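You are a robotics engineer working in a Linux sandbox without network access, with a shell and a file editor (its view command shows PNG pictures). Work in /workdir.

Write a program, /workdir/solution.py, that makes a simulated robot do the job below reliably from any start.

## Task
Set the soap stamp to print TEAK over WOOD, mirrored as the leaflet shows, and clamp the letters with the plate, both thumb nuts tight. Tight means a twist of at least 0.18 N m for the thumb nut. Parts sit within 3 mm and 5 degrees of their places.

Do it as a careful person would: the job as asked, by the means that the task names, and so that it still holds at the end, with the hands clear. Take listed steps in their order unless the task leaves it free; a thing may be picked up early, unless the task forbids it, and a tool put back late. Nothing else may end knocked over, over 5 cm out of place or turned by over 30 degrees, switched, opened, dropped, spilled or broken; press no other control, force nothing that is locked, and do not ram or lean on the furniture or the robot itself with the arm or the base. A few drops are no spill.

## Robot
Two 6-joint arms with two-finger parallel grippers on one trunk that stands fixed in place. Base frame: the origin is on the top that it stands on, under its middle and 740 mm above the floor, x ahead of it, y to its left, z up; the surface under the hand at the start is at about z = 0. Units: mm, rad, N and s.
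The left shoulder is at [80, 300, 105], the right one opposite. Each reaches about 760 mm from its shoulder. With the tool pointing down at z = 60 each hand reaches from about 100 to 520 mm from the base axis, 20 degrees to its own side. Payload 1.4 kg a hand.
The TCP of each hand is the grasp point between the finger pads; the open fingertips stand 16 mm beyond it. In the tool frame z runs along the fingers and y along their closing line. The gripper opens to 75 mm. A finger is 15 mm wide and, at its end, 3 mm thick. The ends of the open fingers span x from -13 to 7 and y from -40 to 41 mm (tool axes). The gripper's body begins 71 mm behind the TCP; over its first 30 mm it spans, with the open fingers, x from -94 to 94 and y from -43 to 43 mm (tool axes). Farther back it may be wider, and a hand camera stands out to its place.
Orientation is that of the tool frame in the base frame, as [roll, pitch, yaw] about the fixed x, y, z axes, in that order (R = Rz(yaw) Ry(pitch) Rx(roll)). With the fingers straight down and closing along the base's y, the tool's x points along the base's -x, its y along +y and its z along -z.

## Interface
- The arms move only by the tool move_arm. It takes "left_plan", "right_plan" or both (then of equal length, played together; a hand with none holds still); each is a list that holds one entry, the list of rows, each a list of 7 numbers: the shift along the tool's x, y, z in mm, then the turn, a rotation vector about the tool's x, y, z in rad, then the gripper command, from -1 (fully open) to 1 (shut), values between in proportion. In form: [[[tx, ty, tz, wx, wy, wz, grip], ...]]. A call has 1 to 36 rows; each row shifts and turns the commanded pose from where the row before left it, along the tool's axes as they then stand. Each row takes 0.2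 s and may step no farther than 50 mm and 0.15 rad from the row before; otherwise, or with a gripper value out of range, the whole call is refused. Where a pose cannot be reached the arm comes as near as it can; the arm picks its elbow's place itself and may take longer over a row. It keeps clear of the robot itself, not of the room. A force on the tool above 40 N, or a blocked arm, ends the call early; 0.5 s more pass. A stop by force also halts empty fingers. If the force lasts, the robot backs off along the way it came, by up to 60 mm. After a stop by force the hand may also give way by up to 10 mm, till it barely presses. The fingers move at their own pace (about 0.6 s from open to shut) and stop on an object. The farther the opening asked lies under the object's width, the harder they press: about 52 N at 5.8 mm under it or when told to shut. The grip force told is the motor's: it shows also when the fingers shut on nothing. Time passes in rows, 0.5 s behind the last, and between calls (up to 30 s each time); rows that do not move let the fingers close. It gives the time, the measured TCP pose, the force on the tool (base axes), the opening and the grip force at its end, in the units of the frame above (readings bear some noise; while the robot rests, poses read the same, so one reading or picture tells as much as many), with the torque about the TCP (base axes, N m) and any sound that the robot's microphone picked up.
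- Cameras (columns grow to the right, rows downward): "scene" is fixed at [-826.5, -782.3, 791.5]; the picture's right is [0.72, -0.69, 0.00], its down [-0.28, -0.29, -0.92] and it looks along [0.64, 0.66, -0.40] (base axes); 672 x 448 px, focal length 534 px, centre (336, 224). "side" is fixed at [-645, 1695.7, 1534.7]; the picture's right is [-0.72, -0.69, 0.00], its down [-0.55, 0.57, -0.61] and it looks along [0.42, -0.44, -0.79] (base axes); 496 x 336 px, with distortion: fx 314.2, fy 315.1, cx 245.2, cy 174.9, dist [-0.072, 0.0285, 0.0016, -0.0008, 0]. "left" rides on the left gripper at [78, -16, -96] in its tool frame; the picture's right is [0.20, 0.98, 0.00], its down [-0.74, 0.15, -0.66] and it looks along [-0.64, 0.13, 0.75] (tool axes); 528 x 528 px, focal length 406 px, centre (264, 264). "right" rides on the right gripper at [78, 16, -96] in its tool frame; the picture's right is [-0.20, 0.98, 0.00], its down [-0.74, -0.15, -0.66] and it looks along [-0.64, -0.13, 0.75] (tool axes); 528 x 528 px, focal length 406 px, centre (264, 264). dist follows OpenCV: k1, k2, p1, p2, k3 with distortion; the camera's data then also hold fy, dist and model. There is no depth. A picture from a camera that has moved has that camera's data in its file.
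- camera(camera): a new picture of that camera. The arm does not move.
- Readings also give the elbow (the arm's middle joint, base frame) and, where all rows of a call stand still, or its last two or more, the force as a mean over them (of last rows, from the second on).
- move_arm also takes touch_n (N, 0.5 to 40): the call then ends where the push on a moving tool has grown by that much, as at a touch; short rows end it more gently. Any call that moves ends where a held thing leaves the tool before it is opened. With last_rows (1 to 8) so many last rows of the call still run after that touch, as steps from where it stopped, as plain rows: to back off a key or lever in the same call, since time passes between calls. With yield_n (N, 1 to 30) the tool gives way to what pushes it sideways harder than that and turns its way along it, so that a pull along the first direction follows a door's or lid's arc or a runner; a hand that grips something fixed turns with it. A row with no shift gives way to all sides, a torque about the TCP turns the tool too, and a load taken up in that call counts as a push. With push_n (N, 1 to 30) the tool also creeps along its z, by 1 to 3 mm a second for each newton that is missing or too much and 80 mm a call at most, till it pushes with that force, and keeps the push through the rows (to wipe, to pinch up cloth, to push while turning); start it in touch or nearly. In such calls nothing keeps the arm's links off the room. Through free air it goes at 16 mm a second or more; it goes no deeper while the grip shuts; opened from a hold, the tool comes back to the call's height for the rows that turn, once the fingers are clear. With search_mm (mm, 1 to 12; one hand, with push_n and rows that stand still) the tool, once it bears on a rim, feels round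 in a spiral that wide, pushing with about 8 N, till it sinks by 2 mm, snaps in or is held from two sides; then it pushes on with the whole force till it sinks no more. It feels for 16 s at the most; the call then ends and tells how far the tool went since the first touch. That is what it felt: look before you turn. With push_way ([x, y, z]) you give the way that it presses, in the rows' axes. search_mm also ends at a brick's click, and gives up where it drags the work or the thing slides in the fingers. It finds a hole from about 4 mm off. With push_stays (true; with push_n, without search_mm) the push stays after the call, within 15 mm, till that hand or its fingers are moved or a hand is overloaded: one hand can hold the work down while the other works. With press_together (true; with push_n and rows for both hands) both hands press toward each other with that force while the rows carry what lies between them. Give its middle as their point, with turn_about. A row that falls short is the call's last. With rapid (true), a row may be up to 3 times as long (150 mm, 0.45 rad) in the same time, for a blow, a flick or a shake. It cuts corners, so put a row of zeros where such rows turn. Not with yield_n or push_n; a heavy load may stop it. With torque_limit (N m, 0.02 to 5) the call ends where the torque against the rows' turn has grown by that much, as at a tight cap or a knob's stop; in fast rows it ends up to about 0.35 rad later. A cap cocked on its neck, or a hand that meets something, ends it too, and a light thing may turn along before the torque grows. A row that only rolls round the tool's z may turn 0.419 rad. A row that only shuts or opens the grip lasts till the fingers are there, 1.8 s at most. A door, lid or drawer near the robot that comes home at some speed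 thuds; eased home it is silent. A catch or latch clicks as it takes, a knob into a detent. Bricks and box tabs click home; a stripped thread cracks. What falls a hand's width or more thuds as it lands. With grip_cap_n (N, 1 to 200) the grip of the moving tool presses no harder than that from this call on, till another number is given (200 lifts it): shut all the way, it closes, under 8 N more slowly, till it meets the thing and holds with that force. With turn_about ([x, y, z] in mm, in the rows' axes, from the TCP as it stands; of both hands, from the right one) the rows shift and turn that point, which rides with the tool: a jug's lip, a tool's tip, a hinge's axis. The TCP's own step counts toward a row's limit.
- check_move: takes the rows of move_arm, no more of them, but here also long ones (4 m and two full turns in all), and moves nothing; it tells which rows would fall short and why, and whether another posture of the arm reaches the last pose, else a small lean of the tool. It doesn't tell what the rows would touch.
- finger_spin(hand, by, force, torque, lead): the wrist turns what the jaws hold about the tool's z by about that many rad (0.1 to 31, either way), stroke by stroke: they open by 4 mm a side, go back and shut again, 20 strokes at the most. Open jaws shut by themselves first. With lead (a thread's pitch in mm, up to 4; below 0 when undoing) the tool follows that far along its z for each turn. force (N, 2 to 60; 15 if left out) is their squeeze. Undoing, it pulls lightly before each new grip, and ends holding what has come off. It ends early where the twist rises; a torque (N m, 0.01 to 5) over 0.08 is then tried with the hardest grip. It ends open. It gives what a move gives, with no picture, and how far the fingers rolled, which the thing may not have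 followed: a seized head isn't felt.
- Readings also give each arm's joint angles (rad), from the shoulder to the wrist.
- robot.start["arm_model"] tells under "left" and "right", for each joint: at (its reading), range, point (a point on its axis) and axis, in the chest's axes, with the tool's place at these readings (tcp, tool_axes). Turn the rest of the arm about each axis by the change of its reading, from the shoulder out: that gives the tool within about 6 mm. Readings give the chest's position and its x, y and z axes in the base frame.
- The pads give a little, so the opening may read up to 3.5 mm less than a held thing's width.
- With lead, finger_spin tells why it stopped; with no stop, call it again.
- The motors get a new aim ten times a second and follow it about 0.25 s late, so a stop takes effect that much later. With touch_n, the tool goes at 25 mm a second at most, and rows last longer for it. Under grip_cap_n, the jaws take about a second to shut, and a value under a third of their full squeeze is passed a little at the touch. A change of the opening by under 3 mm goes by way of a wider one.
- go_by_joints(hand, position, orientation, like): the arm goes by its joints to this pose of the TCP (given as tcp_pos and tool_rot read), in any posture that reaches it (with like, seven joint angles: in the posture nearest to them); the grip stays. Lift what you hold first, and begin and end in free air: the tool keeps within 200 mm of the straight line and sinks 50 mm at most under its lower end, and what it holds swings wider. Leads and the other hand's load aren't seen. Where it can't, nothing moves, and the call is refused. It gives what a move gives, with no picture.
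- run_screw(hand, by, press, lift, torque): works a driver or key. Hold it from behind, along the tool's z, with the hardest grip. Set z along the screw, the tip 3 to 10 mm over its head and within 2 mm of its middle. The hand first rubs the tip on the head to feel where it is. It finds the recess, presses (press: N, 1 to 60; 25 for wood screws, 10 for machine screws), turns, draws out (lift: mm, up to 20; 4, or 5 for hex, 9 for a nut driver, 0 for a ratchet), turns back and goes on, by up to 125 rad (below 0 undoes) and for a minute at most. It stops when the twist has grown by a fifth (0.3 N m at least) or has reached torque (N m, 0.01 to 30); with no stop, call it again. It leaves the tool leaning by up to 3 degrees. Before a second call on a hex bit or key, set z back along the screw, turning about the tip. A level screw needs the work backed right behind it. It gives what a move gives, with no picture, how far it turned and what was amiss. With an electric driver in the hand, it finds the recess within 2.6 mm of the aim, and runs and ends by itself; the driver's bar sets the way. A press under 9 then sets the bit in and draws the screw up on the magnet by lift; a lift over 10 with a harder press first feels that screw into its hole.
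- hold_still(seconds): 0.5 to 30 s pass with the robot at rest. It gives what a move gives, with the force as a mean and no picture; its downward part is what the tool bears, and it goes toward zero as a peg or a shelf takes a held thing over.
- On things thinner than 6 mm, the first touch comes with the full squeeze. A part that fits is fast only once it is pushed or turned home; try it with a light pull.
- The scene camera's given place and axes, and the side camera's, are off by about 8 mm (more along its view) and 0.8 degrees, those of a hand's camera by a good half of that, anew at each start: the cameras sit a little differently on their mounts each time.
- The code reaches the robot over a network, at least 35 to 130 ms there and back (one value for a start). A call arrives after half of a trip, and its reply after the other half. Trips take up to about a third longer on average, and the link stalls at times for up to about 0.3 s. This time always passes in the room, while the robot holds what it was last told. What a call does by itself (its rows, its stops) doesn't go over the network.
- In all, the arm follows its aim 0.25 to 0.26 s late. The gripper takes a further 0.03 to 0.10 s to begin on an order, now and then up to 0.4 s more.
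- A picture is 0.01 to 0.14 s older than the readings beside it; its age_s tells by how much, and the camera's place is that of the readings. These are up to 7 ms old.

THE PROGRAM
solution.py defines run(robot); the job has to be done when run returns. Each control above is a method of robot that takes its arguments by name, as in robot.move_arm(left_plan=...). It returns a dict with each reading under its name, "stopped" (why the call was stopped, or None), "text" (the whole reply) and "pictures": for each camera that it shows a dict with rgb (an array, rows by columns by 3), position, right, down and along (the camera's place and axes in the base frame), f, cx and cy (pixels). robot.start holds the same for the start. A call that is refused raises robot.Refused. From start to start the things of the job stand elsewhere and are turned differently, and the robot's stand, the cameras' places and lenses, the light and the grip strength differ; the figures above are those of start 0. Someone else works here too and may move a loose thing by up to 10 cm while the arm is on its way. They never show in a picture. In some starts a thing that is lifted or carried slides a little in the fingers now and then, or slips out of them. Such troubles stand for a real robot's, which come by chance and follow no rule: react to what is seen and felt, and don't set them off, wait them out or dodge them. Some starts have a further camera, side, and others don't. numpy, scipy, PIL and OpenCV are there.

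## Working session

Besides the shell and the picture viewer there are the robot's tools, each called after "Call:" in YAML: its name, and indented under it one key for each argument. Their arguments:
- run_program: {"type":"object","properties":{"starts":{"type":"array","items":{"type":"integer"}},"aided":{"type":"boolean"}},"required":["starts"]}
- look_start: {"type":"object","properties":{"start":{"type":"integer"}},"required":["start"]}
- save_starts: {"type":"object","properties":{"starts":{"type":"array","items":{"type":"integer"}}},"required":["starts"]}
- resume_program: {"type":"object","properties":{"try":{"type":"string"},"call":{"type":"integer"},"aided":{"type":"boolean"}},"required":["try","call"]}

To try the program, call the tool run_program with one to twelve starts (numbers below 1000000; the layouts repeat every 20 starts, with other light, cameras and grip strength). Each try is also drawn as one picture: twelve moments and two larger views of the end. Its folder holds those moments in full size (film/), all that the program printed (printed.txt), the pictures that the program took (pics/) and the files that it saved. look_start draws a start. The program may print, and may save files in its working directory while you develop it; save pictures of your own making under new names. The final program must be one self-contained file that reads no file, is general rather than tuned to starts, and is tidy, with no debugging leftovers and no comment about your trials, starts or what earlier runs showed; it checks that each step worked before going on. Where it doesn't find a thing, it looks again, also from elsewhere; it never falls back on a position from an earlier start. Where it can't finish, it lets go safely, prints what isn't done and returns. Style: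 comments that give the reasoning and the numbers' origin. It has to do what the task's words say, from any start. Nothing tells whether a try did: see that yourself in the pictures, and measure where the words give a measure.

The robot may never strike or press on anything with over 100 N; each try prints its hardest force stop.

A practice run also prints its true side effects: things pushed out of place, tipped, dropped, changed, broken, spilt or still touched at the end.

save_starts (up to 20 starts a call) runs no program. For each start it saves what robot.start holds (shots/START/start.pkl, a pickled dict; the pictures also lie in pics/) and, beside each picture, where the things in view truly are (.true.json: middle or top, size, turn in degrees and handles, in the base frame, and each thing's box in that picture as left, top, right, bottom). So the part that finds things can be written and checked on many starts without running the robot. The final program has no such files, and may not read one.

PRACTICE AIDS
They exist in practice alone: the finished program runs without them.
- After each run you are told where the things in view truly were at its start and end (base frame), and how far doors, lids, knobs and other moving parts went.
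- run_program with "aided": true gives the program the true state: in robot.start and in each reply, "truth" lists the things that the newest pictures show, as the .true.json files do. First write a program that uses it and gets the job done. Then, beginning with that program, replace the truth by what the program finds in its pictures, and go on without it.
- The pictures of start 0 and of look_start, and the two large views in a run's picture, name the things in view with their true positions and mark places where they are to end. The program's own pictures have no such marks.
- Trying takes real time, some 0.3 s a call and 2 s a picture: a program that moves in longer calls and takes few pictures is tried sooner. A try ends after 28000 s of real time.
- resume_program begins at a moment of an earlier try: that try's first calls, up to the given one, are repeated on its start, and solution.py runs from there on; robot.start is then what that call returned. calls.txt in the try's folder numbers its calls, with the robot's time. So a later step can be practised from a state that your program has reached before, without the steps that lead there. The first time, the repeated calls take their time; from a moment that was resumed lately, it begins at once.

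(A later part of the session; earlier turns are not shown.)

```bash
cd /workdir; cat src/a_math.py src/b_shapes.py
```

```text
import itertools

import cv2
import numpy as np
from scipy.optimize import least_squares
from scipy.spatial import ConvexHull
from scipy.spatial.transform import Rotation

DEG = np.pi / 180
X, Y, Z = np.eye(3)


# ----------------------------------------------------------------------------------------------
# Poses: 4 x 4 matrices, in mm and rad
# ----------------------------------------------------------------------------------------------

def turn(vector):
    return cv2.Rodrigues(np.array(vector, float))[0]


def turn_vector(matrix):
    return Rotation.from_matrix(matrix[:3, :3]).as_rotvec()


def pose(position=(0, 0, 0), rotation=np.eye(3)):
    result = np.eye(4)
    result[:3, :3], result[:3, 3] = rotation, position
    return result


def inverse(frame):
    return pose(-frame[:3, :3].T @ frame[:3, 3], frame[:3, :3].T)


def apply(frame, points):
    return np.asarray(points) @ frame[:3, :3].T + frame[:3, 3]


def nudged(frame, step):
    """The frame shifted by step[:3] and turned by step[3:], both in its own axes."""
    return frame @ pose(step[:3], turn(step[3:]))


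def difference(frame, other):
    """The step that nudges frame into other."""
    between = inverse(frame) @ other
    return np.r_[between[:3, 3], turn_vector(between)]


def shifted(frame, offset):
    return pose(frame[:3, 3] + offset, frame[:3, :3])


def lying_flat(x, y, z, yaw):
    return pose((x, y, z), turn(yaw * Z))


def spun(frame, angle):
    return frame @ pose(rotation=turn(angle * Z))


def ramp(value, low, high):
    """0 at low, 1 at high and beyond."""
    return np.clip((value - low) / (high - low), 0, 1)


def yaw_of(frame):
    return np.arctan2(frame[1, 0], frame[0, 0])


def unit(vector):
    return vector / np.maximum(np.linalg.norm(vector, axis=-1, keepdims=True), 1e-9)


def norm(vector):
    return float(np.linalg.norm(vector))


def weights(*spreads):
    """Information matrix of independent errors with these standard deviations."""
    return np.diag(1 / np.square(np.array(spreads, float)))


# ----------------------------------------------------------------------------------------------
# The parts. All sizes were measured in hand-camera pictures.
# The holder's frame lies in the middle of its top face: x to the reader's right, y towards the
# leaflet. A block's frame lies in the middle of its sole, y towards the top of its letter. The
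# frames of the plate and of a nut lie in the middle of the underside.
# ----------------------------------------------------------------------------------------------

BOARD_TOP, BOARD_SIZE, BOARD_Y = 9.0, (850.0, 300.0), -30.0
HOLDER_TOP, HOLDER_SIZE = 24.2, (184.0, 72.0, 15.2)
POCKET_SIZE, POCKET_DEPTH, PITCH, ROW_Y = (15.8, 20.8), 7.0, 18.0, 17.0
STUD_X, STUD_TOP = 74.0, 15.0
BODY, BODY_TOP, FOOT, FOOT_TOP, LETTER_TOP = 15.0, 32.0, 20.0, 7.0, 34.5
PLATE_SIZE, WINDOW_SIZE, HOLE = (180.0, 58.0, 5.0), (71.8, 16.6), 7.3
RESTS_X, RESTS_Y, RESTS_TOP = 54.0, -115.0, 19.0
NUT_RADIUS, NUT_HEIGHT, COLLAR_RADIUS, COLLAR_HEIGHT, BORE = 14.0, 16.0, 8.0, 5.0, 6.0
LEAFLET_Y, LEAFLET_WIDTH, LEAFLET_HEIGHT, LEAFLET_LEAN = 138.0, 420.0, 265.0, 25 * DEG

# Mirrored, each word runs from right to left, and the first word lies in the far row. This is
# also the order of the leaflet's steps.
SLOTS = [(letter, (1.5 - place) * PITCH, row * ROW_Y)
         for word, row in (("TEAK", 1), ("WOOD", -1)) for place, letter in enumerate(word)]

OUTLINE, RIM = range(2)             # kinds of edge: convex, or round an opening


def rectangle(x, y, width, depth):
    return [(x + i * width / 2, y + j * depth / 2) for i, j in ((-1, -1), (1, -1), (1, 1), (-1, 1))]


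def polygon(x, y, radius, corners):
    angles = np.arange(corners) * 2 * np.pi / corners
    return np.c_[x + radius * np.cos(angles), y + radius * np.sin(angles)]


class Shape:
    """A part made of upright prisms, with points along its edges for matching it to pictures."""

    def __init__(self, colour, prisms, openings=(), step=2.0, unseen=()):
        self.colour = colour
        self.solids = [np.array([(*corner, z) for z in (low, high) for corner in outline])
                       for outline, low, high in prisms]
        self.planes = [np.unique(ConvexHull(solid).equations.round(5), axis=0)
                       for solid in self.solids]
        self.corners = np.vstack([*self.solids, *unseen])
        self.middle = (self.corners.min(0) + self.corners.max(0)) / 2
        rows = []
        for outline, low, high in prisms:
            rows += self._ring(outline, high, Z, OUTLINE, step) + self._ring(outline, low, -Z, OUTLINE, step)
            normals = self._normals(outline)
            for i, corner in enumerate(outline):
                rows += self._line((*corner, low), (*corner, high), normals[i - 1], normals[i], OUTLINE, step)
        for outline, z in openings:
            rows += self._ring(outline, z, Z, RIM, step)
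        self.edges = np.array(rows)
        # Where one prism stands on another, the edges between them are no part of the outline.
        below = self.edges[:, :3] + 0.2 * self.edges[:, 6:9] - 0.2 * self.edges[:, 9:12]
        self.edges = self.edges[~self.contains(below) | (self.edges[:, 12] == RIM)]

    @staticmethod
    def _normals(outline):
        along = unit(np.roll(outline, -1, 0) - np.array(outline))
        return np.c_[along[:, 1], -along[:, 0], np.zeros(len(along))]

    def _ring(self, outline, z, face, kind, step):
        walls = self._normals(outline) * (-1 if kind == RIM else 1)
        return [row for i, wall in enumerate(walls) for row in self._line(
            (*outline[i], z), (*outline[(i + 1) % len(walls)], z), face, wall, kind, step)]

    @staticmethod
    def _line(start, end, face, other_face, kind, step):
        """Rows of point, direction, the normals of both faces and kind; none right at a corner."""
        start, end = np.array(start, float), np.array(end, float)
        length = norm(end - start)
        count, spare = max(1, round(length / step)), min(0.6, 0.2 * length)
        places = spare + (np.arange(count) + 0.5) / count * (length - 2 * spare)
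        return [np.r_[start + unit(end - start) * place, unit(end - start), face, other_face, kind]
                for place in places]

    def contains(self, points):
        return np.any([(points @ p[:, :3].T + p[:, 3] < 0).all(1) for p in self.planes], axis=0)

    def meets(self, eye, points, beyond=False):
        """Whether the rays from the eye enter the part before these points (or at all)."""
        hit = np.zeros(len(points), bool)
        for planes in self.planes:
            start = planes[:, :3] @ eye + planes[:, 3] + 0.05
            rate = (points - eye) @ planes[:, :3].T
            crossing = -start / np.where(np.abs(rate) < 1e-9, 1e-9, rate)
            enters = np.where(rate < 0, crossing, 0).max(1)
            leaves = np.where(rate >= 0, crossing, np.inf).min(1)
            hit |= (enters < leaves) & (beyond | (enters < 0.997))
        return hit


def holder_shape():
    length, depth, height = HOLDER_SIZE
    shape = Shape("blue", [(rectangle(0, 0, length, depth), -height, 0)],
                  [(rectangle(x, y, *POCKET_SIZE), 0) for _, x, y in SLOTS], step=3.5)
    # Wooden stops hide the middle of each side up to 8.5 mm under the top face.
    edges = shape.edges
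    behind_stop = (edges[:, 8] < -0.5) & ((np.abs(edges[:, 0]) < 54) | (np.abs(edges[:, 1]) < 23))
    edges[behind_stop, :3] += 0.5 * edges[behind_stop, 9:12] + (height - 8.5) * Z
    return shape


def plate_shape():
    length, depth, height = PLATE_SIZE
    openings = [(outline, height) for side in (-1, 1) for outline in (
        rectangle(0, side * ROW_Y, *WINDOW_SIZE), polygon(side * STUD_X, 0, HOLE / 2, 12))]
    return Shape("steel", [(rectangle(0, 0, length, depth), 0, height)], openings, step=3.0)


HOLDER = holder_shape()
PLATE = plate_shape()
# Its rounded edges make a block look 0.6 mm slimmer than it is.
BLOCK = Shape("brass", [(rectangle(0, 0, BODY - 0.6, FOOT - 0.6), 0.2, FOOT_TOP),
                        (rectangle(0, 0, BODY - 0.6, BODY - 0.6), FOOT_TOP, BODY_TOP)], step=1.6)
# A nut is a red wheel on a steel collar, which the wheel hides from above.
NUT = Shape("red", [(polygon(0, 0, NUT_RADIUS, 12), COLLAR_HEIGHT, NUT_HEIGHT)],
            [(polygon(0, 0, BORE / 2, 12), NUT_HEIGHT)], step=2.4,
            unseen=[np.c_[polygon(0, 0, COLLAR_RADIUS, 8), np.zeros(8)]])
```

```bash
cd /workdir; cat src/c_vision.py src/d_kin.py
```

```text
# ----------------------------------------------------------------------------------------------
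# Pictures
# ----------------------------------------------------------------------------------------------

# The left hand is the mirror image of the right one.
HANDED = {"left": -1, "right": 1}
MOUNT = {side: pose((78.3, 16.2 * sign, -96.2), Rotation.from_matrix(
    [[-0.2029 * sign, -0.7384, -0.6432], [0.9792, -0.1528 * sign, -0.1335 * sign],
     [0.0, -0.6569, 0.7540]]).as_matrix()) for side, sign in HANDED.items()}
FULL_OPENING = 75.0

# The outline of a finger as the hand's camera sees it, as (tool x, outwards from the pad, tool z):
# tip, outside of the tip, knee, root, and both ends of the pad's far edge. First the finger on
# the camera's side, then the other.
FINGER_OUTLINES = np.array([
    [(5.1, 0, 16), (6.5, 1.8, 13.9), (6.5, 6.6, -13.1), (6.6, 19.9, -45.1), (-15.5, 0, 14.3), (-41.9, 0, -37.6)],
    [(5.0, 0, 16), (7.4, 1.3, 13.2), (7.5, 5.9, -13.7), (8.0, 18.7, -45.5), (-8.7, 0, 13.2), (-45.0, 0, -36.8)]])
# Cross-sections of a finger: tool z, far edge, near edge, thickness.
FINGER_SECTIONS = np.array([(16, -7, 5.5, 1.5), (13, -9.5, 7, 2.2), (-13, -28, 7, 6.6),
                            (-45, -51, 7.5, 20), (-71, -69, 7.5, 22)])


def finger_corners(opening, sign, sections):
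    return np.array([(x, sign * (opening / 2 + outwards), z) for z, far, near, thick in sections
                     for x in (far, near) for outwards in (0, thick)])


class Shot:
    """One picture of a hand camera, with where that camera stood."""

    def __init__(self, picture, side, opening, white):
        self.side, self.opening = side, opening
        self.focal = picture["f"]
        self.centre = np.array([picture["cx"], picture["cy"]]) - 0.5     # pixels count from 0
        axes = np.array([picture["right"], picture["down"], picture["along"]]).T
        self.reading = pose(picture["position"], Rotation.from_matrix(axes).as_matrix())
        self.camera = self.reading              # in the base frame; calibration improves on it
        self.hand = inverse(MOUNT[side])        # the tool's frame in the camera's
        self.raw = np.asarray(picture["rgb"])
        self.size = np.array(self.raw.shape[1::-1])
        self.balance(white)

    def balance(self, white):
        """Takes out the colour cast. The materials are told apart by hue, as shadows are deep."""
        self.rgb = cv2.GaussianBlur(self.raw * np.float32(white.mean() / white), (0, 0), 0.6)

    def channel(self, colour, rgb=None):
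        red, green, blue = np.moveaxis(self.rgb if rgb is None else rgb, -1, 0)
        excess = {"blue": lambda: blue - red,
                  "red": lambda: red - np.maximum(green, blue),
                  "steel": lambda: red + blue - 2 * green,
                  # Wood is as yellow as brass, but redder.
                  "brass": lambda: np.minimum(red, green) - blue - 0.5 * np.maximum(red - green, 0)}
        return excess[colour]() / (red + green + blue + 15)

    def project(self, frame, points):
        """Pixels of points that are given in a frame, itself given in the camera's."""
        seen = apply(frame, points)
        return seen[..., :2] / np.maximum(seen[..., 2:], 1) * self.focal + self.centre

    def seen_from_here(self, frame):
        return inverse(self.camera) @ frame

    def pixel_of(self, point):
        return self.project(inverse(self.camera), point)

    def point_at(self, pixels, height):
        """Where the rays through these pixels come down to that height."""
        flat = (np.asarray(pixels, float) - self.centre) / self.focal
        rays = np.concatenate([flat, np.ones_like(flat[..., :1])], -1) @ self.camera[:3, :3].T
        return self.camera[:3, 3] + rays * (height - self.camera[2, 3]) / np.minimum(rays[..., 2:], -1e-3)

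    def paint(self, mask, frame, solids, value=1, corner=(0, 0)):
        for solid in solids:
            if apply(frame, solid)[:, 2].min() > 5:
                pixels = np.round((self.project(frame, solid) - corner) * 16).astype(np.int32)
                cv2.fillConvexPoly(mask, cv2.convexHull(pixels), value, shift=4)
        return mask

    def blank(self):
        return np.zeros(self.raw.shape[:2], np.uint8)

    def finger_mask(self):
        solids = [finger_corners(self.opening, sign, FINGER_SECTIONS[i:i + 2])
                  for sign in (-1, 1) for i in range(len(FINGER_SECTIONS) - 1)]
        return self.paint(self.blank(), self.hand, solids)

    def cover(self, things, border):
        """Mask of these things (frame in the camera's, shape), widened by a border in pixels."""
        mask = self.blank()
        for frame, shape in things:
            self.paint(mask, frame, shape.solids)
        return cv2.dilate(mask, np.ones((border, border), np.uint8))

    def open_view(self, things=(), border=3):
        """Pixels that neither the hand nor these things cover."""
        mask = self.finger_mask() | self.cover(things, border)
        self.paint(mask, self.hand, [np.array(list(itertools.product((-50, 9), (-70, 70), (-56, -110))), float)])
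        mask[:2] = mask[-2:] = mask[:, :2] = mask[:, -2:] = 1
        return cv2.dilate(mask, np.ones((5, 5), np.uint8)) == 0

    @staticmethod
    def well_inside(view):
        return cv2.erode(np.uint8(view), np.ones((31, 31), np.uint8), borderValue=0) > 0

    def look_up(self, mask, pixels):
        column, row = np.clip(np.round(pixels), 0, self.size - 1).astype(int).T
        return mask[row, column]

    def across(self, pixels, normals, offsets):
        """Colours along each normal, averaged over a little of the edge."""
        along = np.c_[normals[:, 1], -normals[:, 0]]
        total = 0
        for aside in (-1.2, 0, 1.2):
            at = np.float32((pixels + aside * along)[:, None] + offsets[:, None] * normals[:, None])
            total = total + cv2.remap(self.rgb, at[..., 0], at[..., 1], cv2.INTER_LINEAR,
                                      borderMode=cv2.BORDER_REPLICATE)
        return total / 3

    def normals(self, frame, points, directions, outwards):
        pixels = self.project(frame, points)
        along = unit(self.project(frame, points + 0.1 * directions) - pixels)
        normals = np.c_[-along[:, 1], along[:, 0]]
        leaving = ((self.project(frame, points + 0.1 * outwards) - pixels) * normals).sum(1)
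        return pixels, normals * np.where(leaving < 0, -1, 1)[:, None]


def strongest(evidence, sharpness, offsets, reach):
    """For each row, the offset of the best peak of evidence, set finely by the peak of sharpness."""
    peaks = np.zeros(evidence.shape, bool)
    peaks[:, 2:-2] = (evidence[:, 2:-2] >= evidence[:, 1:-3]) & (evidence[:, 2:-2] > evidence[:, 3:-1])
    worth = np.where(peaks & (evidence > 1), np.sqrt(np.abs(evidence)), 0) * np.exp(-0.5 * (offsets / reach) ** 2)
    close = np.abs(np.arange(len(offsets)) - worth.argmax(1)[:, None]) <= 2
    best = np.clip(np.where(close, sharpness, -np.inf).argmax(1), 1, len(offsets) - 2)
    before, at, after = (sharpness[np.arange(len(best)), best + i] for i in (-1, 0, 1))
    fine = np.clip(0.25 * (before - after) / np.minimum(before - 2 * at + after, -1e-6), -0.25, 0.25)
    return offsets[best] + fine, worth.max(1) > 0


def match_edges(shot, shape, frame, view, reach, folds):
    """Finds the shape's visible edges within reach pixels of where the frame puts them."""
    points, directions, face, other, kind = np.split(shape.edges, [3, 6, 9, 12], axis=1)
    eye = inverse(frame)[:3, 3]
    facing, other_facing = ((unit(eye - points) * normal).sum(1) for normal in (face, other))
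    rim = kind[:, 0] == RIM
    outline = (facing * other_facing < 0) & (~rim | (facing > 0) & (shape.colour != "blue"))
    fold = (facing > 0.06) & (other_facing > 0.06)
    outwards = np.where(outline[:, None], face + other, other)
    if len(shape.solids) > 1:       # an outline in front of the part itself has no change of hue
        on_itself = outline & shape.meets(eye, points + 0.4 * outwards, beyond=True)
        hidden = shape.meets(eye, points)
        outline, fold = outline & ~on_itself & ~hidden, fold & ~hidden
    wanted = (outline & (folds | ~rim) | fold & folds) & shot.look_up(view, shot.project(frame, points))
    if wanted.sum() < 8:
        return None
    points, outline, rim = points[wanted], outline[wanted, None], rim[wanted, None]
    pixels, normals = shot.normals(frame, points, directions[wanted], outwards[wanted])
    offsets = np.arange(-reach - 2, reach + 2.01, 0.5)
    colours = shot.across(pixels, normals, offsets)
    hue = shot.channel(shape.colour, colours)
    change = colours[:, 2:] - colours[:, :-2]
    brightness = colours.mean(2)[:, 1:-1] + 12
    # The wall of an opening is darker than the face round it. 1 is what stands out of the grain.
    sharpness = np.where(rim, -change.mean(2), np.linalg.norm(change, axis=2) / np.sqrt(3))
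    evidence = np.where(outline & ~rim, (hue[:, :-2] - hue[:, 2:]) / 0.02, sharpness / brightness / 0.04)
    found_at, found = strongest(evidence, sharpness, offsets[1:-1], reach)
    return points[found], (pixels + normals * found_at[:, None])[found], normals[found], len(points)


class Fit:
    """A frame in the camera's frame, with how well the picture bears it out."""

    def __init__(self, frame, information, matched, expected):
        self.frame, self.information, self.matched = frame, information, matched
        self.share = matched / max(expected, 1)


def align(shot, matcher, frame, guess, trust, stages):
    """Moves the frame till its edges lie on those that the matcher finds, drawn towards the guess."""
    for reach, folds in stages:
        matches = matcher(frame, reach, folds)
        if matches is None or len(matches[0]) < 6:
            return Fit(guess, np.zeros((6, 6)), 0, 1)
        points, pixels, normals, expected = matches
        spread = max(0.5, reach / 4)
        for _ in range(3):
            misses = ((pixels - shot.project(frame, points)) * normals).sum(1)
            seen = apply(frame, points)
            slope = np.c_[normals, -(normals * seen[:, :2]).sum(1) / seen[:, 2]] * shot.focal / seen[:, 2:]
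            slope = slope @ frame[:3, :3]
            slopes = np.c_[slope, np.cross(points, slope)]
            # Neighbours on an edge err alike, so each counts for a quarter; outliers for less.
            weight = 0.25 / (spread ** 2 + misses ** 2)
            information = (slopes.T * weight) @ slopes
            frame = nudged(frame, np.linalg.solve(
                information + trust, slopes.T @ (weight * misses) + trust @ difference(frame, guess)))
    return Fit(frame, information, int((np.abs(misses) < 0.9).sum()), expected)


def fit_shape(shot, shape, guess, trust, reach, view=None, restarts=0):
    """Fits a shape from a guess that is within about reach pixels; poor fits are tried anew."""
    view = shot.open_view() if view is None else view

    def matcher(frame, within, folds):
        return match_edges(shot, shape, frame, view, within, folds)

    coarse = [(r, False) for r in (35, 25, 14, 8, 5) if r <= reach]
    fine = [(3, True), (2, True), (2, True)]
    best = align(shot, matcher, guess, guess, trust, coarse + [(4, True)] * (reach >= 4) + fine)
    scatter = np.linalg.cholesky(np.linalg.inv(trust + weights(2, 2, 1.5, *[1.5 / np.ptp(shape.corners)] * 3)))
    dice = np.random.default_rng(0)
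    for _ in range(restarts):
        if best.share > 0.85:
            break
        again = align(shot, matcher, nudged(best.frame, scatter @ dice.normal(size=6)), guess, trust,
                      [(7, True), (5, True)] + fine)
        best = again if again.matched > best.matched else best
    return best


def fit_fingers(shots):
    """The tool's frame in the camera's, from the outline of the open fingers in these shots."""
    first = shots[0]
    rows = []
    for outline, sign in zip(FINGER_OUTLINES, HANDED[first.side] * np.array([1, -1])):
        corners = (outline + (0, first.opening / 2, 0)) * (1, sign, 1)
        lines = [(0, 1, 2, Z), (1, 2, 8, Y), (2, 3, 8, Y), (4, 5, 12, -X - Y)]
        for start, end, count, outwards in lines + [(0, 4, 3, Z - Y)] * int(sign != HANDED[first.side]):
            along = corners[end] - corners[start]
            for share in (np.arange(count) + 1) / (count + 1) * (0.65 if end == 3 else 1):
                rows.append(np.r_[corners[start] + share * along, unit(along), outwards * (1, sign, 1)])
    points, directions, outwards = np.split(np.array(rows), 3, axis=1)

    def matcher(frame, reach, _):
        # The fingers are darker than the ground, and they alone stand still from shot to shot.
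        pixels, normals = first.normals(frame, points, directions, outwards)
        offsets = np.arange(-reach - 2, reach + 2.01, 0.5)
        grey = np.percentile([shot.across(pixels, normals, offsets).mean(2) for shot in shots], 70, axis=0)
        rise = grey[:, 2:] - grey[:, :-2]
        found_at, found = strongest(rise / 3, rise, offsets[1:-1], reach)
        return points[found], (pixels + normals * found_at[:, None])[found], normals[found], len(points)

    # The mount is off by about 5 mm but only 0.3 degrees an axis.
    guess = inverse(MOUNT[first.side])
    return align(first, matcher, guess, guess, weights(6, 6, 8, 0.002, 0.002, 0.002),
                 [(reach, False) for reach in (50, 35, 20, 10, 5, 3, 2)])


# ----------------------------------------------------------------------------------------------
# The arms' geometry, from robot.start["arm_model"] taken back to zero angles
# ----------------------------------------------------------------------------------------------

BASE = {side: np.array([60.0, -300.0 * sign, 105.0]) for side, sign in HANDED.items()}
SHOULDER, UPPER_ARM, FOREARM, WRIST_DROP = 20.0, 264.0, np.array([245.0, 0, 60.0]), 74.0
WRIST_TO_TCP = np.array([44.0, 0, 166.3])
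LOWEST = np.array([-2.583, -1.536, 0.035, -1.536, 0.035, -2.059])
HIGHEST = np.array([3.019, 2.059, 3.054, 1.536, 3.107, 2.059])
DOWN = np.diag([-1.0, 1.0, -1.0])       # fingers down, the camera looking along the base's x


def forward(side, joints):
    sign = HANDED[side]
    swing, shoulder, elbow, bend, lean, roll = joints
    pitch = turn((shoulder + elbow + bend - np.pi) * Y)
    wrist = (SHOULDER * X + turn(shoulder * Y) @ (UPPER_ARM * Z)
             + turn((shoulder + elbow - np.pi / 2) * Y) @ FOREARM - pitch @ (WRIST_DROP * Z))
    tool = pitch @ turn(-sign * (lean - np.pi / 2) * X) @ turn(-sign * roll * Z) @ DOWN
    return pose(BASE[side], turn(sign * swing * Z)) @ pose(wrist + tool @ WRIST_TO_TCP, tool)


def backward(side, tool):
    """Joint angles for a tool pose, or for an array of them; NaN where it is out of reach."""
    sign = HANDED[side]
    wrist = tool[..., :3, 3] - tool[..., :3, :3] @ WRIST_TO_TCP - BASE[side]
    swing = np.arctan2(wrist[..., 1], wrist[..., 0])
    axes = tool[..., :3, :3] @ DOWN
    cos, sin = np.cos(swing)[..., None], np.sin(swing)[..., None]
    ahead, across = cos * axes[..., 0, :] + sin * axes[..., 1, :], cos * axes[..., 1, :] - sin * axes[..., 0, :]
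    pitch = np.arctan2(ahead[..., 2], axes[..., 2, 2])
    lean, roll = -np.arcsin(np.clip(across[..., 2], -1, 1)), np.arctan2(across[..., 0], across[..., 1])
    out = np.hypot(wrist[..., 0], wrist[..., 1]) - SHOULDER + WRIST_DROP * np.sin(pitch)
    up = wrist[..., 2] + WRIST_DROP * np.cos(pitch)
    span, forearm = np.hypot(out, up), norm(FOREARM)
    with np.errstate(invalid="ignore"):
        shoulder = np.arctan2(out, up) - np.arccos((UPPER_ARM ** 2 + span ** 2 - forearm ** 2) / (2 * UPPER_ARM * span))
        elbow = (np.arccos((span ** 2 - UPPER_ARM ** 2 - forearm ** 2) / (2 * UPPER_ARM * forearm))
                 + np.arctan2(FOREARM[2], FOREARM[0]))
    return np.stack([sign * swing, shoulder, elbow, pitch + np.pi - shoulder - elbow,
                     np.pi / 2 - sign * lean, -sign * roll], -1)
```

```bash
cd /workdir; cat src/e_finding.py src/f_bench.py
```

```text
# ----------------------------------------------------------------------------------------------
# Finding the parts in pictures
# ----------------------------------------------------------------------------------------------

# Halfway between the hue of each material and that of the nearest other one (wood, or the board).
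HUE_LIMIT = {"blue": 0.09, "steel": -0.035, "brass": 0.09, "red": 0.2}

# The raised letters as they read on the blocks, that is mirrored: strokes 1.8 mm wide. N, I and L
# lie on the board as well and must not be mistaken for the others.
STROKES = {
    "T": [[(-5.5, 5.5), (5.5, 5.5)], [(0, 5.5), (0, -5.5)]],
    "E": [[(-5, 5.5), (4.3, 5.5), (4.3, -5.5), (-5, -5.5)], [(4.3, 0), (-3, 0)]],
    "A": [[(-5.3, -5.5), (0, 5.5), (5.3, -5.5)], [(-3, -1.4), (3, -1.4)]],
    "K": [[(4.2, 5.5), (4.2, -5.5)], [(-4.5, 5.5), (3.8, 0), (-4.5, -5.5)]],
    "W": [[(-5.7, 5.5), (-3, -5.5), (0, 2), (3, -5.5), (5.7, 5.5)]],
    "O": [[(-2.3, 5.4), (2.3, 5.4), (5.3, 2.3), (5.3, -2.3), (2.3, -5.4), (-2.3, -5.4), (-5.3, -2.3),
           (-5.3, 2.3), (-2.3, 5.4)]],
    "D": [[(4.2, 5.5), (4.2, -5.5), (-1, -5.5), (-5.2, -2.3), (-5.2, 2.3), (-1, 5.5), (4.2, 5.5)]],
    "N": [[(-4.6, 5.5), (-4.6, -5.5), (4.6, 5.5), (4.6, -5.5)]],
    "I": [[(0, 5.5), (0, -5.5)]],
    "L": [[(3.7, 5.5), (3.7, -5.5), (-4.3, -5.5)]]}
LETTERS = "".join(STROKES)
# A letter counts as read where its votes lead by this much. One good view gives an O a lead of
# about 0.4 over a D, and the other letters over 1.
SURE = 0.4


def resting_turns(*families):
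    return [[turn(yaw * DEG * Z) @ turn(np.array(tip) * DEG) for yaw in yaws] for tip, yaws in families]


# A block stands, lies on a flat side, or lies on its foot's flange with the head lower. A nut lies
# flat, leans on something, or stands on its rim.
RESTING = {
    BLOCK: resting_turns(((0, 0, 0), range(0, 180, 15)), ((0, 90, 0), range(0, 360, 15)),
                         ((96, 0, 0), range(0, 360, 15))),
    NUT: resting_turns(((0, 0, 0), [0]), *[((tip, 0, 0), range(0, 360, 30)) for tip in (20, 40, 60)],
                       ((90, 0, 0), range(0, 180, 20)))}


def evidence_of(shot, colour, view):
    """1 where a pixel has that colour, -1 where it hasn't, 0 where something covers it."""
    return np.float32(np.clip((shot.channel(colour) - HUE_LIMIT[colour]) / 0.03, -1, 1) * view)


def search_flat(shots, shape, height, middle, extent):
    """Likely frames, best first, of the holder or the plate with its top face at that height."""
    cell = 3.0
    steps = np.arange(-extent - 120, extent + 120, cell)
    grid = np.stack([*np.meshgrid(middle[0] + steps, middle[1] + steps), np.full((len(steps),) * 2, height)], -1)
    total = np.zeros(grid.shape[:2], np.float32)
    for shot in shots:
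        pixels = np.float32(shot.pixel_of(grid))
        near = np.linalg.norm(grid - shot.camera[:3, 3], axis=-1) < 520
        total += near * cv2.remap(evidence_of(shot, shape.colour, shot.open_view()), pixels[..., 0], pixels[..., 1],
                                  cv2.INTER_LINEAR)
    total = np.clip(total, -1, 1)
    kernel_grid = np.stack(np.meshgrid(*[np.arange(-40, 41) * cell] * 2), -1)
    half, top = shape.corners.max(0)[:2], shape.corners[:, 2].max()
    found = []
    for yaw in np.arange(0, 180, 4) * DEG:
        outside = (np.abs(kernel_grid @ turn(yaw * Z)[:2, :2]) - half).max(-1)
        kernel = np.float32(np.where(outside < 0, 1, -0.7 * (outside > 3) * (outside < 18)))
        _, score, _, (column, row) = cv2.minMaxLoc(cv2.matchTemplate(total, kernel, cv2.TM_CCORR))
        found.append((score / (outside < 0).sum(), lying_flat(*grid[row + 40, column + 40] - top * Z, yaw)))
    return sorted(found, key=lambda entry: -entry[0])


def read_letter(shot, frame, view):
    """How well each letter, at each quarter turn, matches the block's top face (correlation)."""
    ray = unit(inverse(frame)[:3, 3] - BODY_TOP * Z)
    steps = np.arange(-32, 33) / 4
    face = np.stack([*np.meshgrid(steps, steps), np.full((len(steps),) * 2, BODY_TOP)], -1)
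    pixels = np.float32(shot.project(frame, face))
    inner = slice(6, -6)
    scores = np.zeros((len(LETTERS), 4))
    if ray[2] < 0.3 or shot.look_up(view, pixels[inner, inner].reshape(-1, 2)).mean() < 0.97:
        return scores
    seen = cv2.remap(shot.rgb[..., :2].sum(2), pixels[..., 0], pixels[..., 1], cv2.INTER_LINEAR)
    seen = np.log(np.minimum(seen, np.float32(np.percentile(seen[inner, inner], 85))) + 20)     # without glints
    # A raised stroke hides a strip of the face behind it, and a far one is blurred.
    hidden = -ray[:2] / ray[2] * (LETTER_TOP - 0.3 - BODY_TOP)
    blur = 4 * frame[2, 3] / shot.focal * 0.9
    for (index, letter), quarter in itertools.product(enumerate(LETTERS), range(4)):
        drawn = np.full(seen.shape, 255, np.uint8)
        for stroke, share in itertools.product(STROKES[letter], np.linspace(0, 1, 2 + int(norm(hidden)))):
            corners = np.array(stroke) @ turn(quarter * np.pi / 2 * Z)[:2, :2].T + share * hidden
            cv2.polylines(drawn, [np.int32((corners * 4 + 32) * 16)], False, 0, 6, shift=4)
        drawn = cv2.GaussianBlur(np.float32(drawn), (0, 0), blur)[inner, inner]
        scores[index, quarter] = cv2.matchTemplate(seen, drawn, cv2.TM_CCOEFF_NORMED).max()
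    return np.clip(scores, 0, 0.95)


class Sighting:
    """A part as one picture shows it. Its frame is in the base frame."""

    def __init__(self, shot, shape, fit, view):
        self.shape, self.share, self.frame = shape, fit.share, shot.camera @ fit.frame
        self.middle = apply(self.frame, shape.middle)
        self.distance = norm(self.middle - shot.camera[:3, 3])
        self.in_view = shot.look_up(view, shot.project(fit.frame, shape.edges[:, :3])).mean()
        self.votes, self.merit = np.zeros((len(LETTERS), 4)), fit.share
        if shape is BLOCK:
            scores = read_letter(shot, fit.frame, view)
            # Log-likelihoods. Far, slanting and badly fitted faces are misread, so they count less.
            steepness = unit(inverse(fit.frame)[:3, 3] - BODY_TOP * Z)[2]
            self.votes = -np.log(1 - scores ** 2) * (
                ramp(steepness, 0.35, 0.7) * ramp(self.distance, 420, 270) * ramp(fit.share, 0.35, 0.7))
            # A letter's top points along the foot.
            crosswise = scores[:, 1::2].max() > max(0.6, scores[:, ::2].max() + 0.08)
            self.merit += 0.25 * max(0, scores[:, ::2].max() - 0.5) - 0.3 * crosswise
        self.worth = self.merit * self.in_view ** 2 / self.distance


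def sight(shot, shape, frame, view):
    """Fits a part that rests near this frame: its height and tilt are known better than its place."""
    tilt_spread = 0.15 if shape is NUT and frame[2, 2] < 0.99 else 0.03
    sightings = []
    # The flanges hardly show in a silhouette, so a standing block is tried both ways.
    for guess in [frame] + [spun(frame, np.pi / 2)] * int(shape is BLOCK and frame[2, 2] > 0.9):
        to_base = np.kron(np.eye(2), guess[:3, :3])
        trust = to_base.T @ weights(5, 5, 2.5, tilt_spread, tilt_spread, 0.15) @ to_base
        guess = shot.seen_from_here(guess)
        fit = fit_shape(shot, shape, guess, trust, 8 if guess[2, 3] > 200 else 14, view, restarts=2)
        sightings.append(Sighting(shot, shape, fit, view))
    best = max(sightings, key=lambda sighting: sighting.merit)
    best.votes[:, ::2] += 3 * (best.share - min(s.share for s in sightings)) * ramp(best.distance, 420, 270)
    return best


def silhouette_matches(shot, shape, evidence, pixel, ground_at):
    """For each way of resting, the frame whose silhouette covers most of the colour near this pixel."""
    ground = ground_at(shot.point_at(pixel, BOARD_TOP + 12))
    scale = min(1.0, 1.2 * apply(inverse(shot.camera), shot.point_at(pixel, ground + 12))[2] / shot.focal)
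    to_patch = np.c_[scale * np.eye(2), 60 - scale * pixel]
    patch = cv2.warpAffine(evidence, to_patch, (120, 120))
    if shape is BLOCK:      # the dark letter is a part of it
        patch = cv2.morphologyEx(patch, cv2.MORPH_CLOSE, np.ones((5, 5), np.uint8))
    else:                   # only the dark bore tells which way a nut leans
        red = np.log(cv2.warpAffine(shot.rgb[..., 0], to_patch, (120, 120), borderValue=255) + 10)
        square = np.ones((11, 11), np.uint8)
        inside = cv2.erode(cv2.morphologyEx(patch, cv2.MORPH_CLOSE, square), square) > 0
        patch[inside & (cv2.morphologyEx(red, cv2.MORPH_BLACKHAT, square) > 0.4)] = -1
    results = []
    for family in RESTING[shape]:
        tried = []
        for rotation in family:
            height = ground - ((shape.corners - shape.middle) @ rotation[2]).min()
            frame = pose(shot.point_at(pixel, height) - rotation @ shape.middle, rotation)
            drawn = np.zeros((76, 76), np.float32)
            parts = [(solid, 1) for solid in shape.solids]
            if shape is NUT and apply(inverse(frame), shot.camera[:3, 3])[2] > 60:
                parts.append((shape.edges[shape.edges[:, 12] == RIM, :3], -2))
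            for solid, value in parts:
                corners = (shot.project(shot.seen_from_here(frame), solid) - pixel) * scale + 38
                cv2.fillConvexPoly(drawn, cv2.convexHull(np.int32(corners * 16)), value, shift=4)
            _, score, _, place = cv2.minMaxLoc(cv2.matchTemplate(patch, drawn, cv2.TM_CCORR))
            moved = shot.point_at(pixel + (np.array(place) - 22) / scale, height) - shot.point_at(pixel, height)
            tried.append((score, score / max(np.abs(drawn).sum(), 1), shifted(frame, moved)))
        results.append(max(tried, key=lambda entry: entry[0]))
    return sorted(results, key=lambda entry: -entry[0])


def find_parts(shot, shape, view, ground_at):
    """All blocks, or all nuts, that the picture shows within 420 mm."""
    evidence = evidence_of(shot, shape.colour, view)
    sightings = []
    for _ in range(14):
        depth = cv2.distanceTransform(np.uint8(cv2.GaussianBlur(evidence, (0, 0), 1) > 0.3), cv2.DIST_L2, 3)
        _, radius, _, pixel = cv2.minMaxLoc(depth)
        if radius < 3:
            break
        pixel = np.array(pixel, float)
        distance = norm(shot.point_at(pixel, BOARD_TOP + 12) - shot.camera[:3, 3])
        done = cv2.circle(shot.blank(), tuple(pixel.astype(int)), int(radius + 3), 1, -1)
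        if distance < 420 and radius * distance / shot.focal > 2.5:
            matches = silhouette_matches(shot, shape, evidence, pixel, ground_at)
            seen = [(score / matches[0][0], sight(shot, shape, frame, view)) for score, filled, frame in matches
                    if filled > 0.25 and score > 0.8 * matches[0][0]]
            seen = [(score + s.merit + 0.15 * (s.frame[2, 2] > 0.98), s) for score, s in seen if s.share > 0.35]
            if seen:
                sightings.append(max(seen, key=lambda entry: entry[0])[1])
                done |= shot.cover([(shot.seen_from_here(sightings[-1].frame), shape)], 5)
        evidence[done > 0] = np.minimum(evidence[done > 0], 0)
    return sightings
# ----------------------------------------------------------------------------------------------
# What is known to lie on the bench
# ----------------------------------------------------------------------------------------------

SEARCH_RANGE = 370.0        # mm from the camera, within which no part is overlooked


def hand_points(opening):
    """Points all over the hand (tool frame), each with the room that it needs in a fourth column.

    The room grows away from the fingertips, since the hand's tilt is only known to 2 degrees or so.
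    """
    points = []
    sections = FINGER_SECTIONS[::-1]
    for z in (16, 13, 9, 5, 0, -6, -13, -21, -32, -45, -58):
        far, near, thick = (np.interp(z, sections[:, 0], sections[:, i]) for i in (1, 2, 3))
        points += [(x, sign * (opening / 2 + outwards), z, (16 - z) / 30) for sign in (-1, 1)
                   for x in np.linspace(far, near, 4 if z > -10 else 5) for outwards in (0, thick)]
    points += [(x, y, -71, 4) for x in np.linspace(-94, 94, 13) for y in np.linspace(-43, 43, 6)]
    points += [(x, y, z, 6) for x in (-94, -47, 0, 47, 98) for y in (-43, 0, 43) for z in (-101, -135)]
    points += [(-WRIST_TO_TCP[0], 0, z, 45) for z in (-140, -180, -220)]
    return np.array(points)


class Thing:
    """A block, a nut or the plate."""

    def __init__(self, shape, frame):
        self.shape, self.frame, self.worth = shape, frame, 0.0
        self.votes = np.zeros((len(LETTERS), 4))        # for each letter at each quarter turn of the frame
        self.in_place = False       # put where it is to end
        self.looks = []             # poses of the tool from which it was looked at closely
        self.bad_grips = []         # arms and poses of the tool with which it could not be taken

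    @property
    def middle(self):
        return apply(self.frame, self.shape.middle)

    @property
    def upright(self):
        return self.frame[2, 2] > 0.97

    @property
    def letter(self):
        return LETTERS[self.votes.max(1).argmax()] if self.votes.any() else None

    @property
    def symmetric(self):
        return self.letter in ("O", "N", "I")

    @property
    def lead(self):
        """By how much its letter, this way round, leads all other readings."""
        rivals = self.votes.copy()
        rivals[self.votes.max(1).argmax(), ::2 if self.symmetric else 4] = 0
        return self.votes.max() - rivals.max()

    @property
    def known(self):
        return self.shape is not BLOCK or self.lead > SURE

    def absorb(self, sighting, newest_counts=False):
        """Takes over what a picture shows, where that is better than what was known."""
        count = {BLOCK: 4, NUT: 12, PLATE: 2}[self.shape]
        twins = [spun(sighting.frame, 2 * np.pi * i / count) for i in range(count)]
        steps = int(np.argmin([norm(difference(self.frame, twin)[3:]) for twin in twins]))
        alike = norm(difference(self.frame, twins[steps])[3:]) < 0.5
        if newest_counts or sighting.worth > 0.9 * self.worth:
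            self.frame, self.worth = twins[steps], sighting.worth
            self.votes *= alike
        elif not alike:
            return
        if self.shape is BLOCK:
            # Older votes fade, so that good views can overrule them.
            self.votes = self.votes * (1 - 0.1 * min(sighting.votes.max(), 2)) + np.roll(sighting.votes, -steps, 1)
            best = self.votes[self.votes.max(1).argmax()]
            quarter = int((best[:2] + best[2:] if self.symmetric else best).argmax())
            self.frame, self.votes = spun(self.frame, quarter * np.pi / 2), np.roll(self.votes, -quarter, 1)


class Bench:
    """The fixtures, placed by the holder's frame, and the loose things among them."""

    def __init__(self):
        self.holder, self.things = None, []
        self.fixtures = [(pose(30 * Z), (56, 56, 70)), (pose((-15, 0, 300)), (45, 35, 300))]       # the mast
        self.fixtures += [(pose(base * (1, 1, 0)), (50, 50, 90)) for base in BASE.values()]
        # The places to search: all within the arms' reach.
        self.cells = np.array([(x, y, 20.0) for x in range(80, 720, 30) for y in range(-540, 541, 30)
                               if np.hypot(x - 60, abs(y) - 300) < 680])
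        self.searched = np.zeros(len(self.cells), bool)
        self.last_loss = np.array([350.0, 0, 0])        # a search spreads from here

    def search_anew(self, around=None):
        room = self.obstacles(fixtures_only=True)
        self.searched = np.array([room(np.r_[cell + 20 * Z, 0][None]) < 8 for cell in self.cells])
        self.last_loss = self.last_loss if around is None else around
        for thing in self.things:
            thing.looks = thing.looks[-1:]

    def set_holder(self, frame):
        self.holder = frame
        self.leaflet = frame @ pose((0, LEAFLET_Y, -HOLDER_TOP), turn(-LEAFLET_LEAN * X))
        length, depth, height = HOLDER_SIZE
        slope = LEAFLET_HEIGHT / np.cos(LEAFLET_LEAN)
        self.fixtures[4:] = [
            (frame @ pose((0, BOARD_Y, -HOLDER_TOP)), (BOARD_SIZE[0] / 2, BOARD_SIZE[1] / 2, BOARD_TOP)),
            (frame @ pose(-height * Z), (length / 2, depth / 2, height)),
            (frame @ pose(-height * Z), (length / 2 + 12, 22, 7)), (frame @ pose(-height * Z), (52, depth / 2 + 12, 7)),
            (self.leaflet @ pose((0, 35, slope / 2)), (LEAFLET_WIDTH / 2 + 6, 40, slope / 2 + 6)),
            (frame @ pose((0, LEAFLET_Y + 125, 0)), (LEAFLET_WIDTH / 2 + 6, 75, 110))]
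        for side in (-1, 1):
            self.fixtures += [(frame @ pose(side * STUD_X * X), (3, 3, STUD_TOP)),
                              (frame @ pose((side * RESTS_X, RESTS_Y, -HOLDER_TOP)), (6, 46, RESTS_TOP))]

    def ground_at(self, point):
        """Height of what a thing would rest on there."""
        for plate in self.all(PLATE):
            if (np.abs(apply(inverse(plate.frame), point)[:2]) < PLATE.corners.max(0)[:2] - 4).all():
                return plate.frame[2, 3] + PLATE_SIZE[2]
        x, y, _ = apply(inverse(self.holder), point)
        if abs(x) < HOLDER_SIZE[0] / 2 - 4 and abs(y) < HOLDER_SIZE[1] / 2 - 4:
            return HOLDER_TOP
        return BOARD_TOP if self.inside_board(point) > 0 else 0.0

    def inside_board(self, point):
        return (np.array(BOARD_SIZE) / 2 - np.abs(apply(inverse(self.holder), point)[:2] - (0, BOARD_Y))).min()

    def all(self, shape):
        return [thing for thing in self.things if thing.shape is shape]

    def loose(self, shape):
        return [thing for thing in self.all(shape) if not thing.in_place]

    def obstacles(self, ignoring=None, fixtures_only=False):
        """Returns a function that gives the least room left round points of four columns."""
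        boxes = list(self.fixtures)
        for thing in self.things:
            if thing is not ignoring and not fixtures_only:
                solids = thing.shape.solids if thing.shape is BLOCK else [thing.shape.corners]
                boxes += [(thing.frame @ pose((s.max(0) + s.min(0)) / 2), np.ptp(s, axis=0) / 2 + 0.3) for s in solids]
        into = np.array([inverse(frame)[:3] for frame, _ in boxes])
        halves = np.array([half for _, half in boxes], float)

        def room(points):
            middle = points[:, :3].mean(0)
            extent = np.linalg.norm(points[:, :3] - middle, axis=1).max() + points[:, 3].max() + 30
            near = (np.abs(into[..., :3] @ middle + into[..., 3]) - halves).max(1) < extent
            beyond = np.abs(into[near, :, :3] @ points[:, :3].T + into[near, :, 3:]) - halves[near, :, None]
            distance = np.linalg.norm(np.maximum(beyond, 0), axis=1) + np.minimum(beyond.max(1), 0)
            return (np.minimum(distance.min(0, initial=np.inf), points[:, 2]) - points[:, 3]).min()

        return room

    def behind_leaflet(self, eye, points):
        eye, points = apply(inverse(self.leaflet), eye), apply(inverse(self.leaflet), np.atleast_2d(points))
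        crossing = eye + (points - eye) * eye[1] / np.minimum(eye[1] - points[:, 1:2], -1e-6)
        return (points[:, 1] > -5) & (np.abs(crossing[:, 0]) < LEAFLET_WIDTH / 2 + 15)

    def take_in(self, shot, view, target=None):
        """Brings the things up to date with a picture. Returns whether it shows the target."""
        eye, found = shot.camera[:3, 3], False
        for shape in (BLOCK, NUT):
            unseen = self.loose(shape)
            settled = [thing for thing in self.all(shape) if thing.in_place]
            if target in unseen:
                sighting = sight(shot, shape, target.frame, view)
                found = sighting.share > 0.7 and sighting.in_view > 0.5
                if found:
                    target.absorb(sighting, True)
                    unseen.remove(target)
                    settled.append(target)
            rest = view & (shot.cover([(shot.seen_from_here(thing.frame), shape) for thing in settled], 13) == 0)
            for sighting in sorted(find_parts(shot, shape, rest, self.ground_at), key=lambda s: -s.worth):
                if (self.behind_leaflet(eye, sighting.middle)[0]
                        or any(norm(thing.middle - sighting.middle) < 15 for thing in settled)):
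                    continue
                thing = min(unseen, key=lambda t: norm(t.middle - sighting.middle), default=None)
                # Errors of the camera's pose grow with the distance; so did those of the earlier sighting.
                if thing is None or norm(thing.middle - sighting.middle) > 14 + 0.04 * sighting.distance:
                    crowded = any(norm(t.middle - sighting.middle) < 16 for t in self.all(shape))
                    if sighting.merit < 0.6 or sighting.in_view < 0.6 or crowded:
                        continue
                    thing = Thing(shape, sighting.frame)
                    self.things.append(thing)
                else:
                    unseen.remove(thing)
                trusted = thing is target and sighting.share > 0.5
                thing.absorb(sighting, trusted)
                found |= trusted
            self.forget_missing(shot, view, unseen)
        self.searched |= (shot.look_up(shot.well_inside(view), shot.pixel_of(self.cells))
                          & ~self.behind_leaflet(eye, self.cells)
                          & (np.linalg.norm(self.cells - eye, axis=1) < SEARCH_RANGE))
        return found

    def forget_missing(self, shot, view, things):
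        """Drops things whose place is in plain view and shows nothing of their colour."""
        for thing in things:
            frame = shot.seen_from_here(thing.frame)
            place = shot.paint(shot.blank(), frame, thing.shape.solids) > 0
            whole = shot.look_up(view, shot.project(frame, thing.shape.edges[:, :3])).mean() > 0.85
            if whole and place.any() and norm(frame[:3, 3]) < 340:
                if (shot.channel(thing.shape.colour, shot.rgb[place]) > HUE_LIMIT[thing.shape.colour]).mean() < 0.08:
                    self.things.remove(thing)
                    if thing.known:
                        self.search_anew(thing.middle)

    def free_spots(self, ignoring):
        """Places seen to be empty, flat, and off the board's edge."""
        room = self.obstacles(ignoring)
        spots = [np.r_[cell[:2], self.ground_at(cell)] for cell in self.cells[self.cells[:, 0] < 480]
                 if abs(self.inside_board(cell)) > 24]
        ring = np.c_[np.vstack([(0, 0), polygon(0, 0, 16, 6), polygon(0, 0, 32, 14)]), np.full(21, 6), np.zeros(21)]
        return [spot for spot in spots if spot[2] <= BOARD_TOP and room(ring + np.r_[spot, 0]) > 2.5]
```

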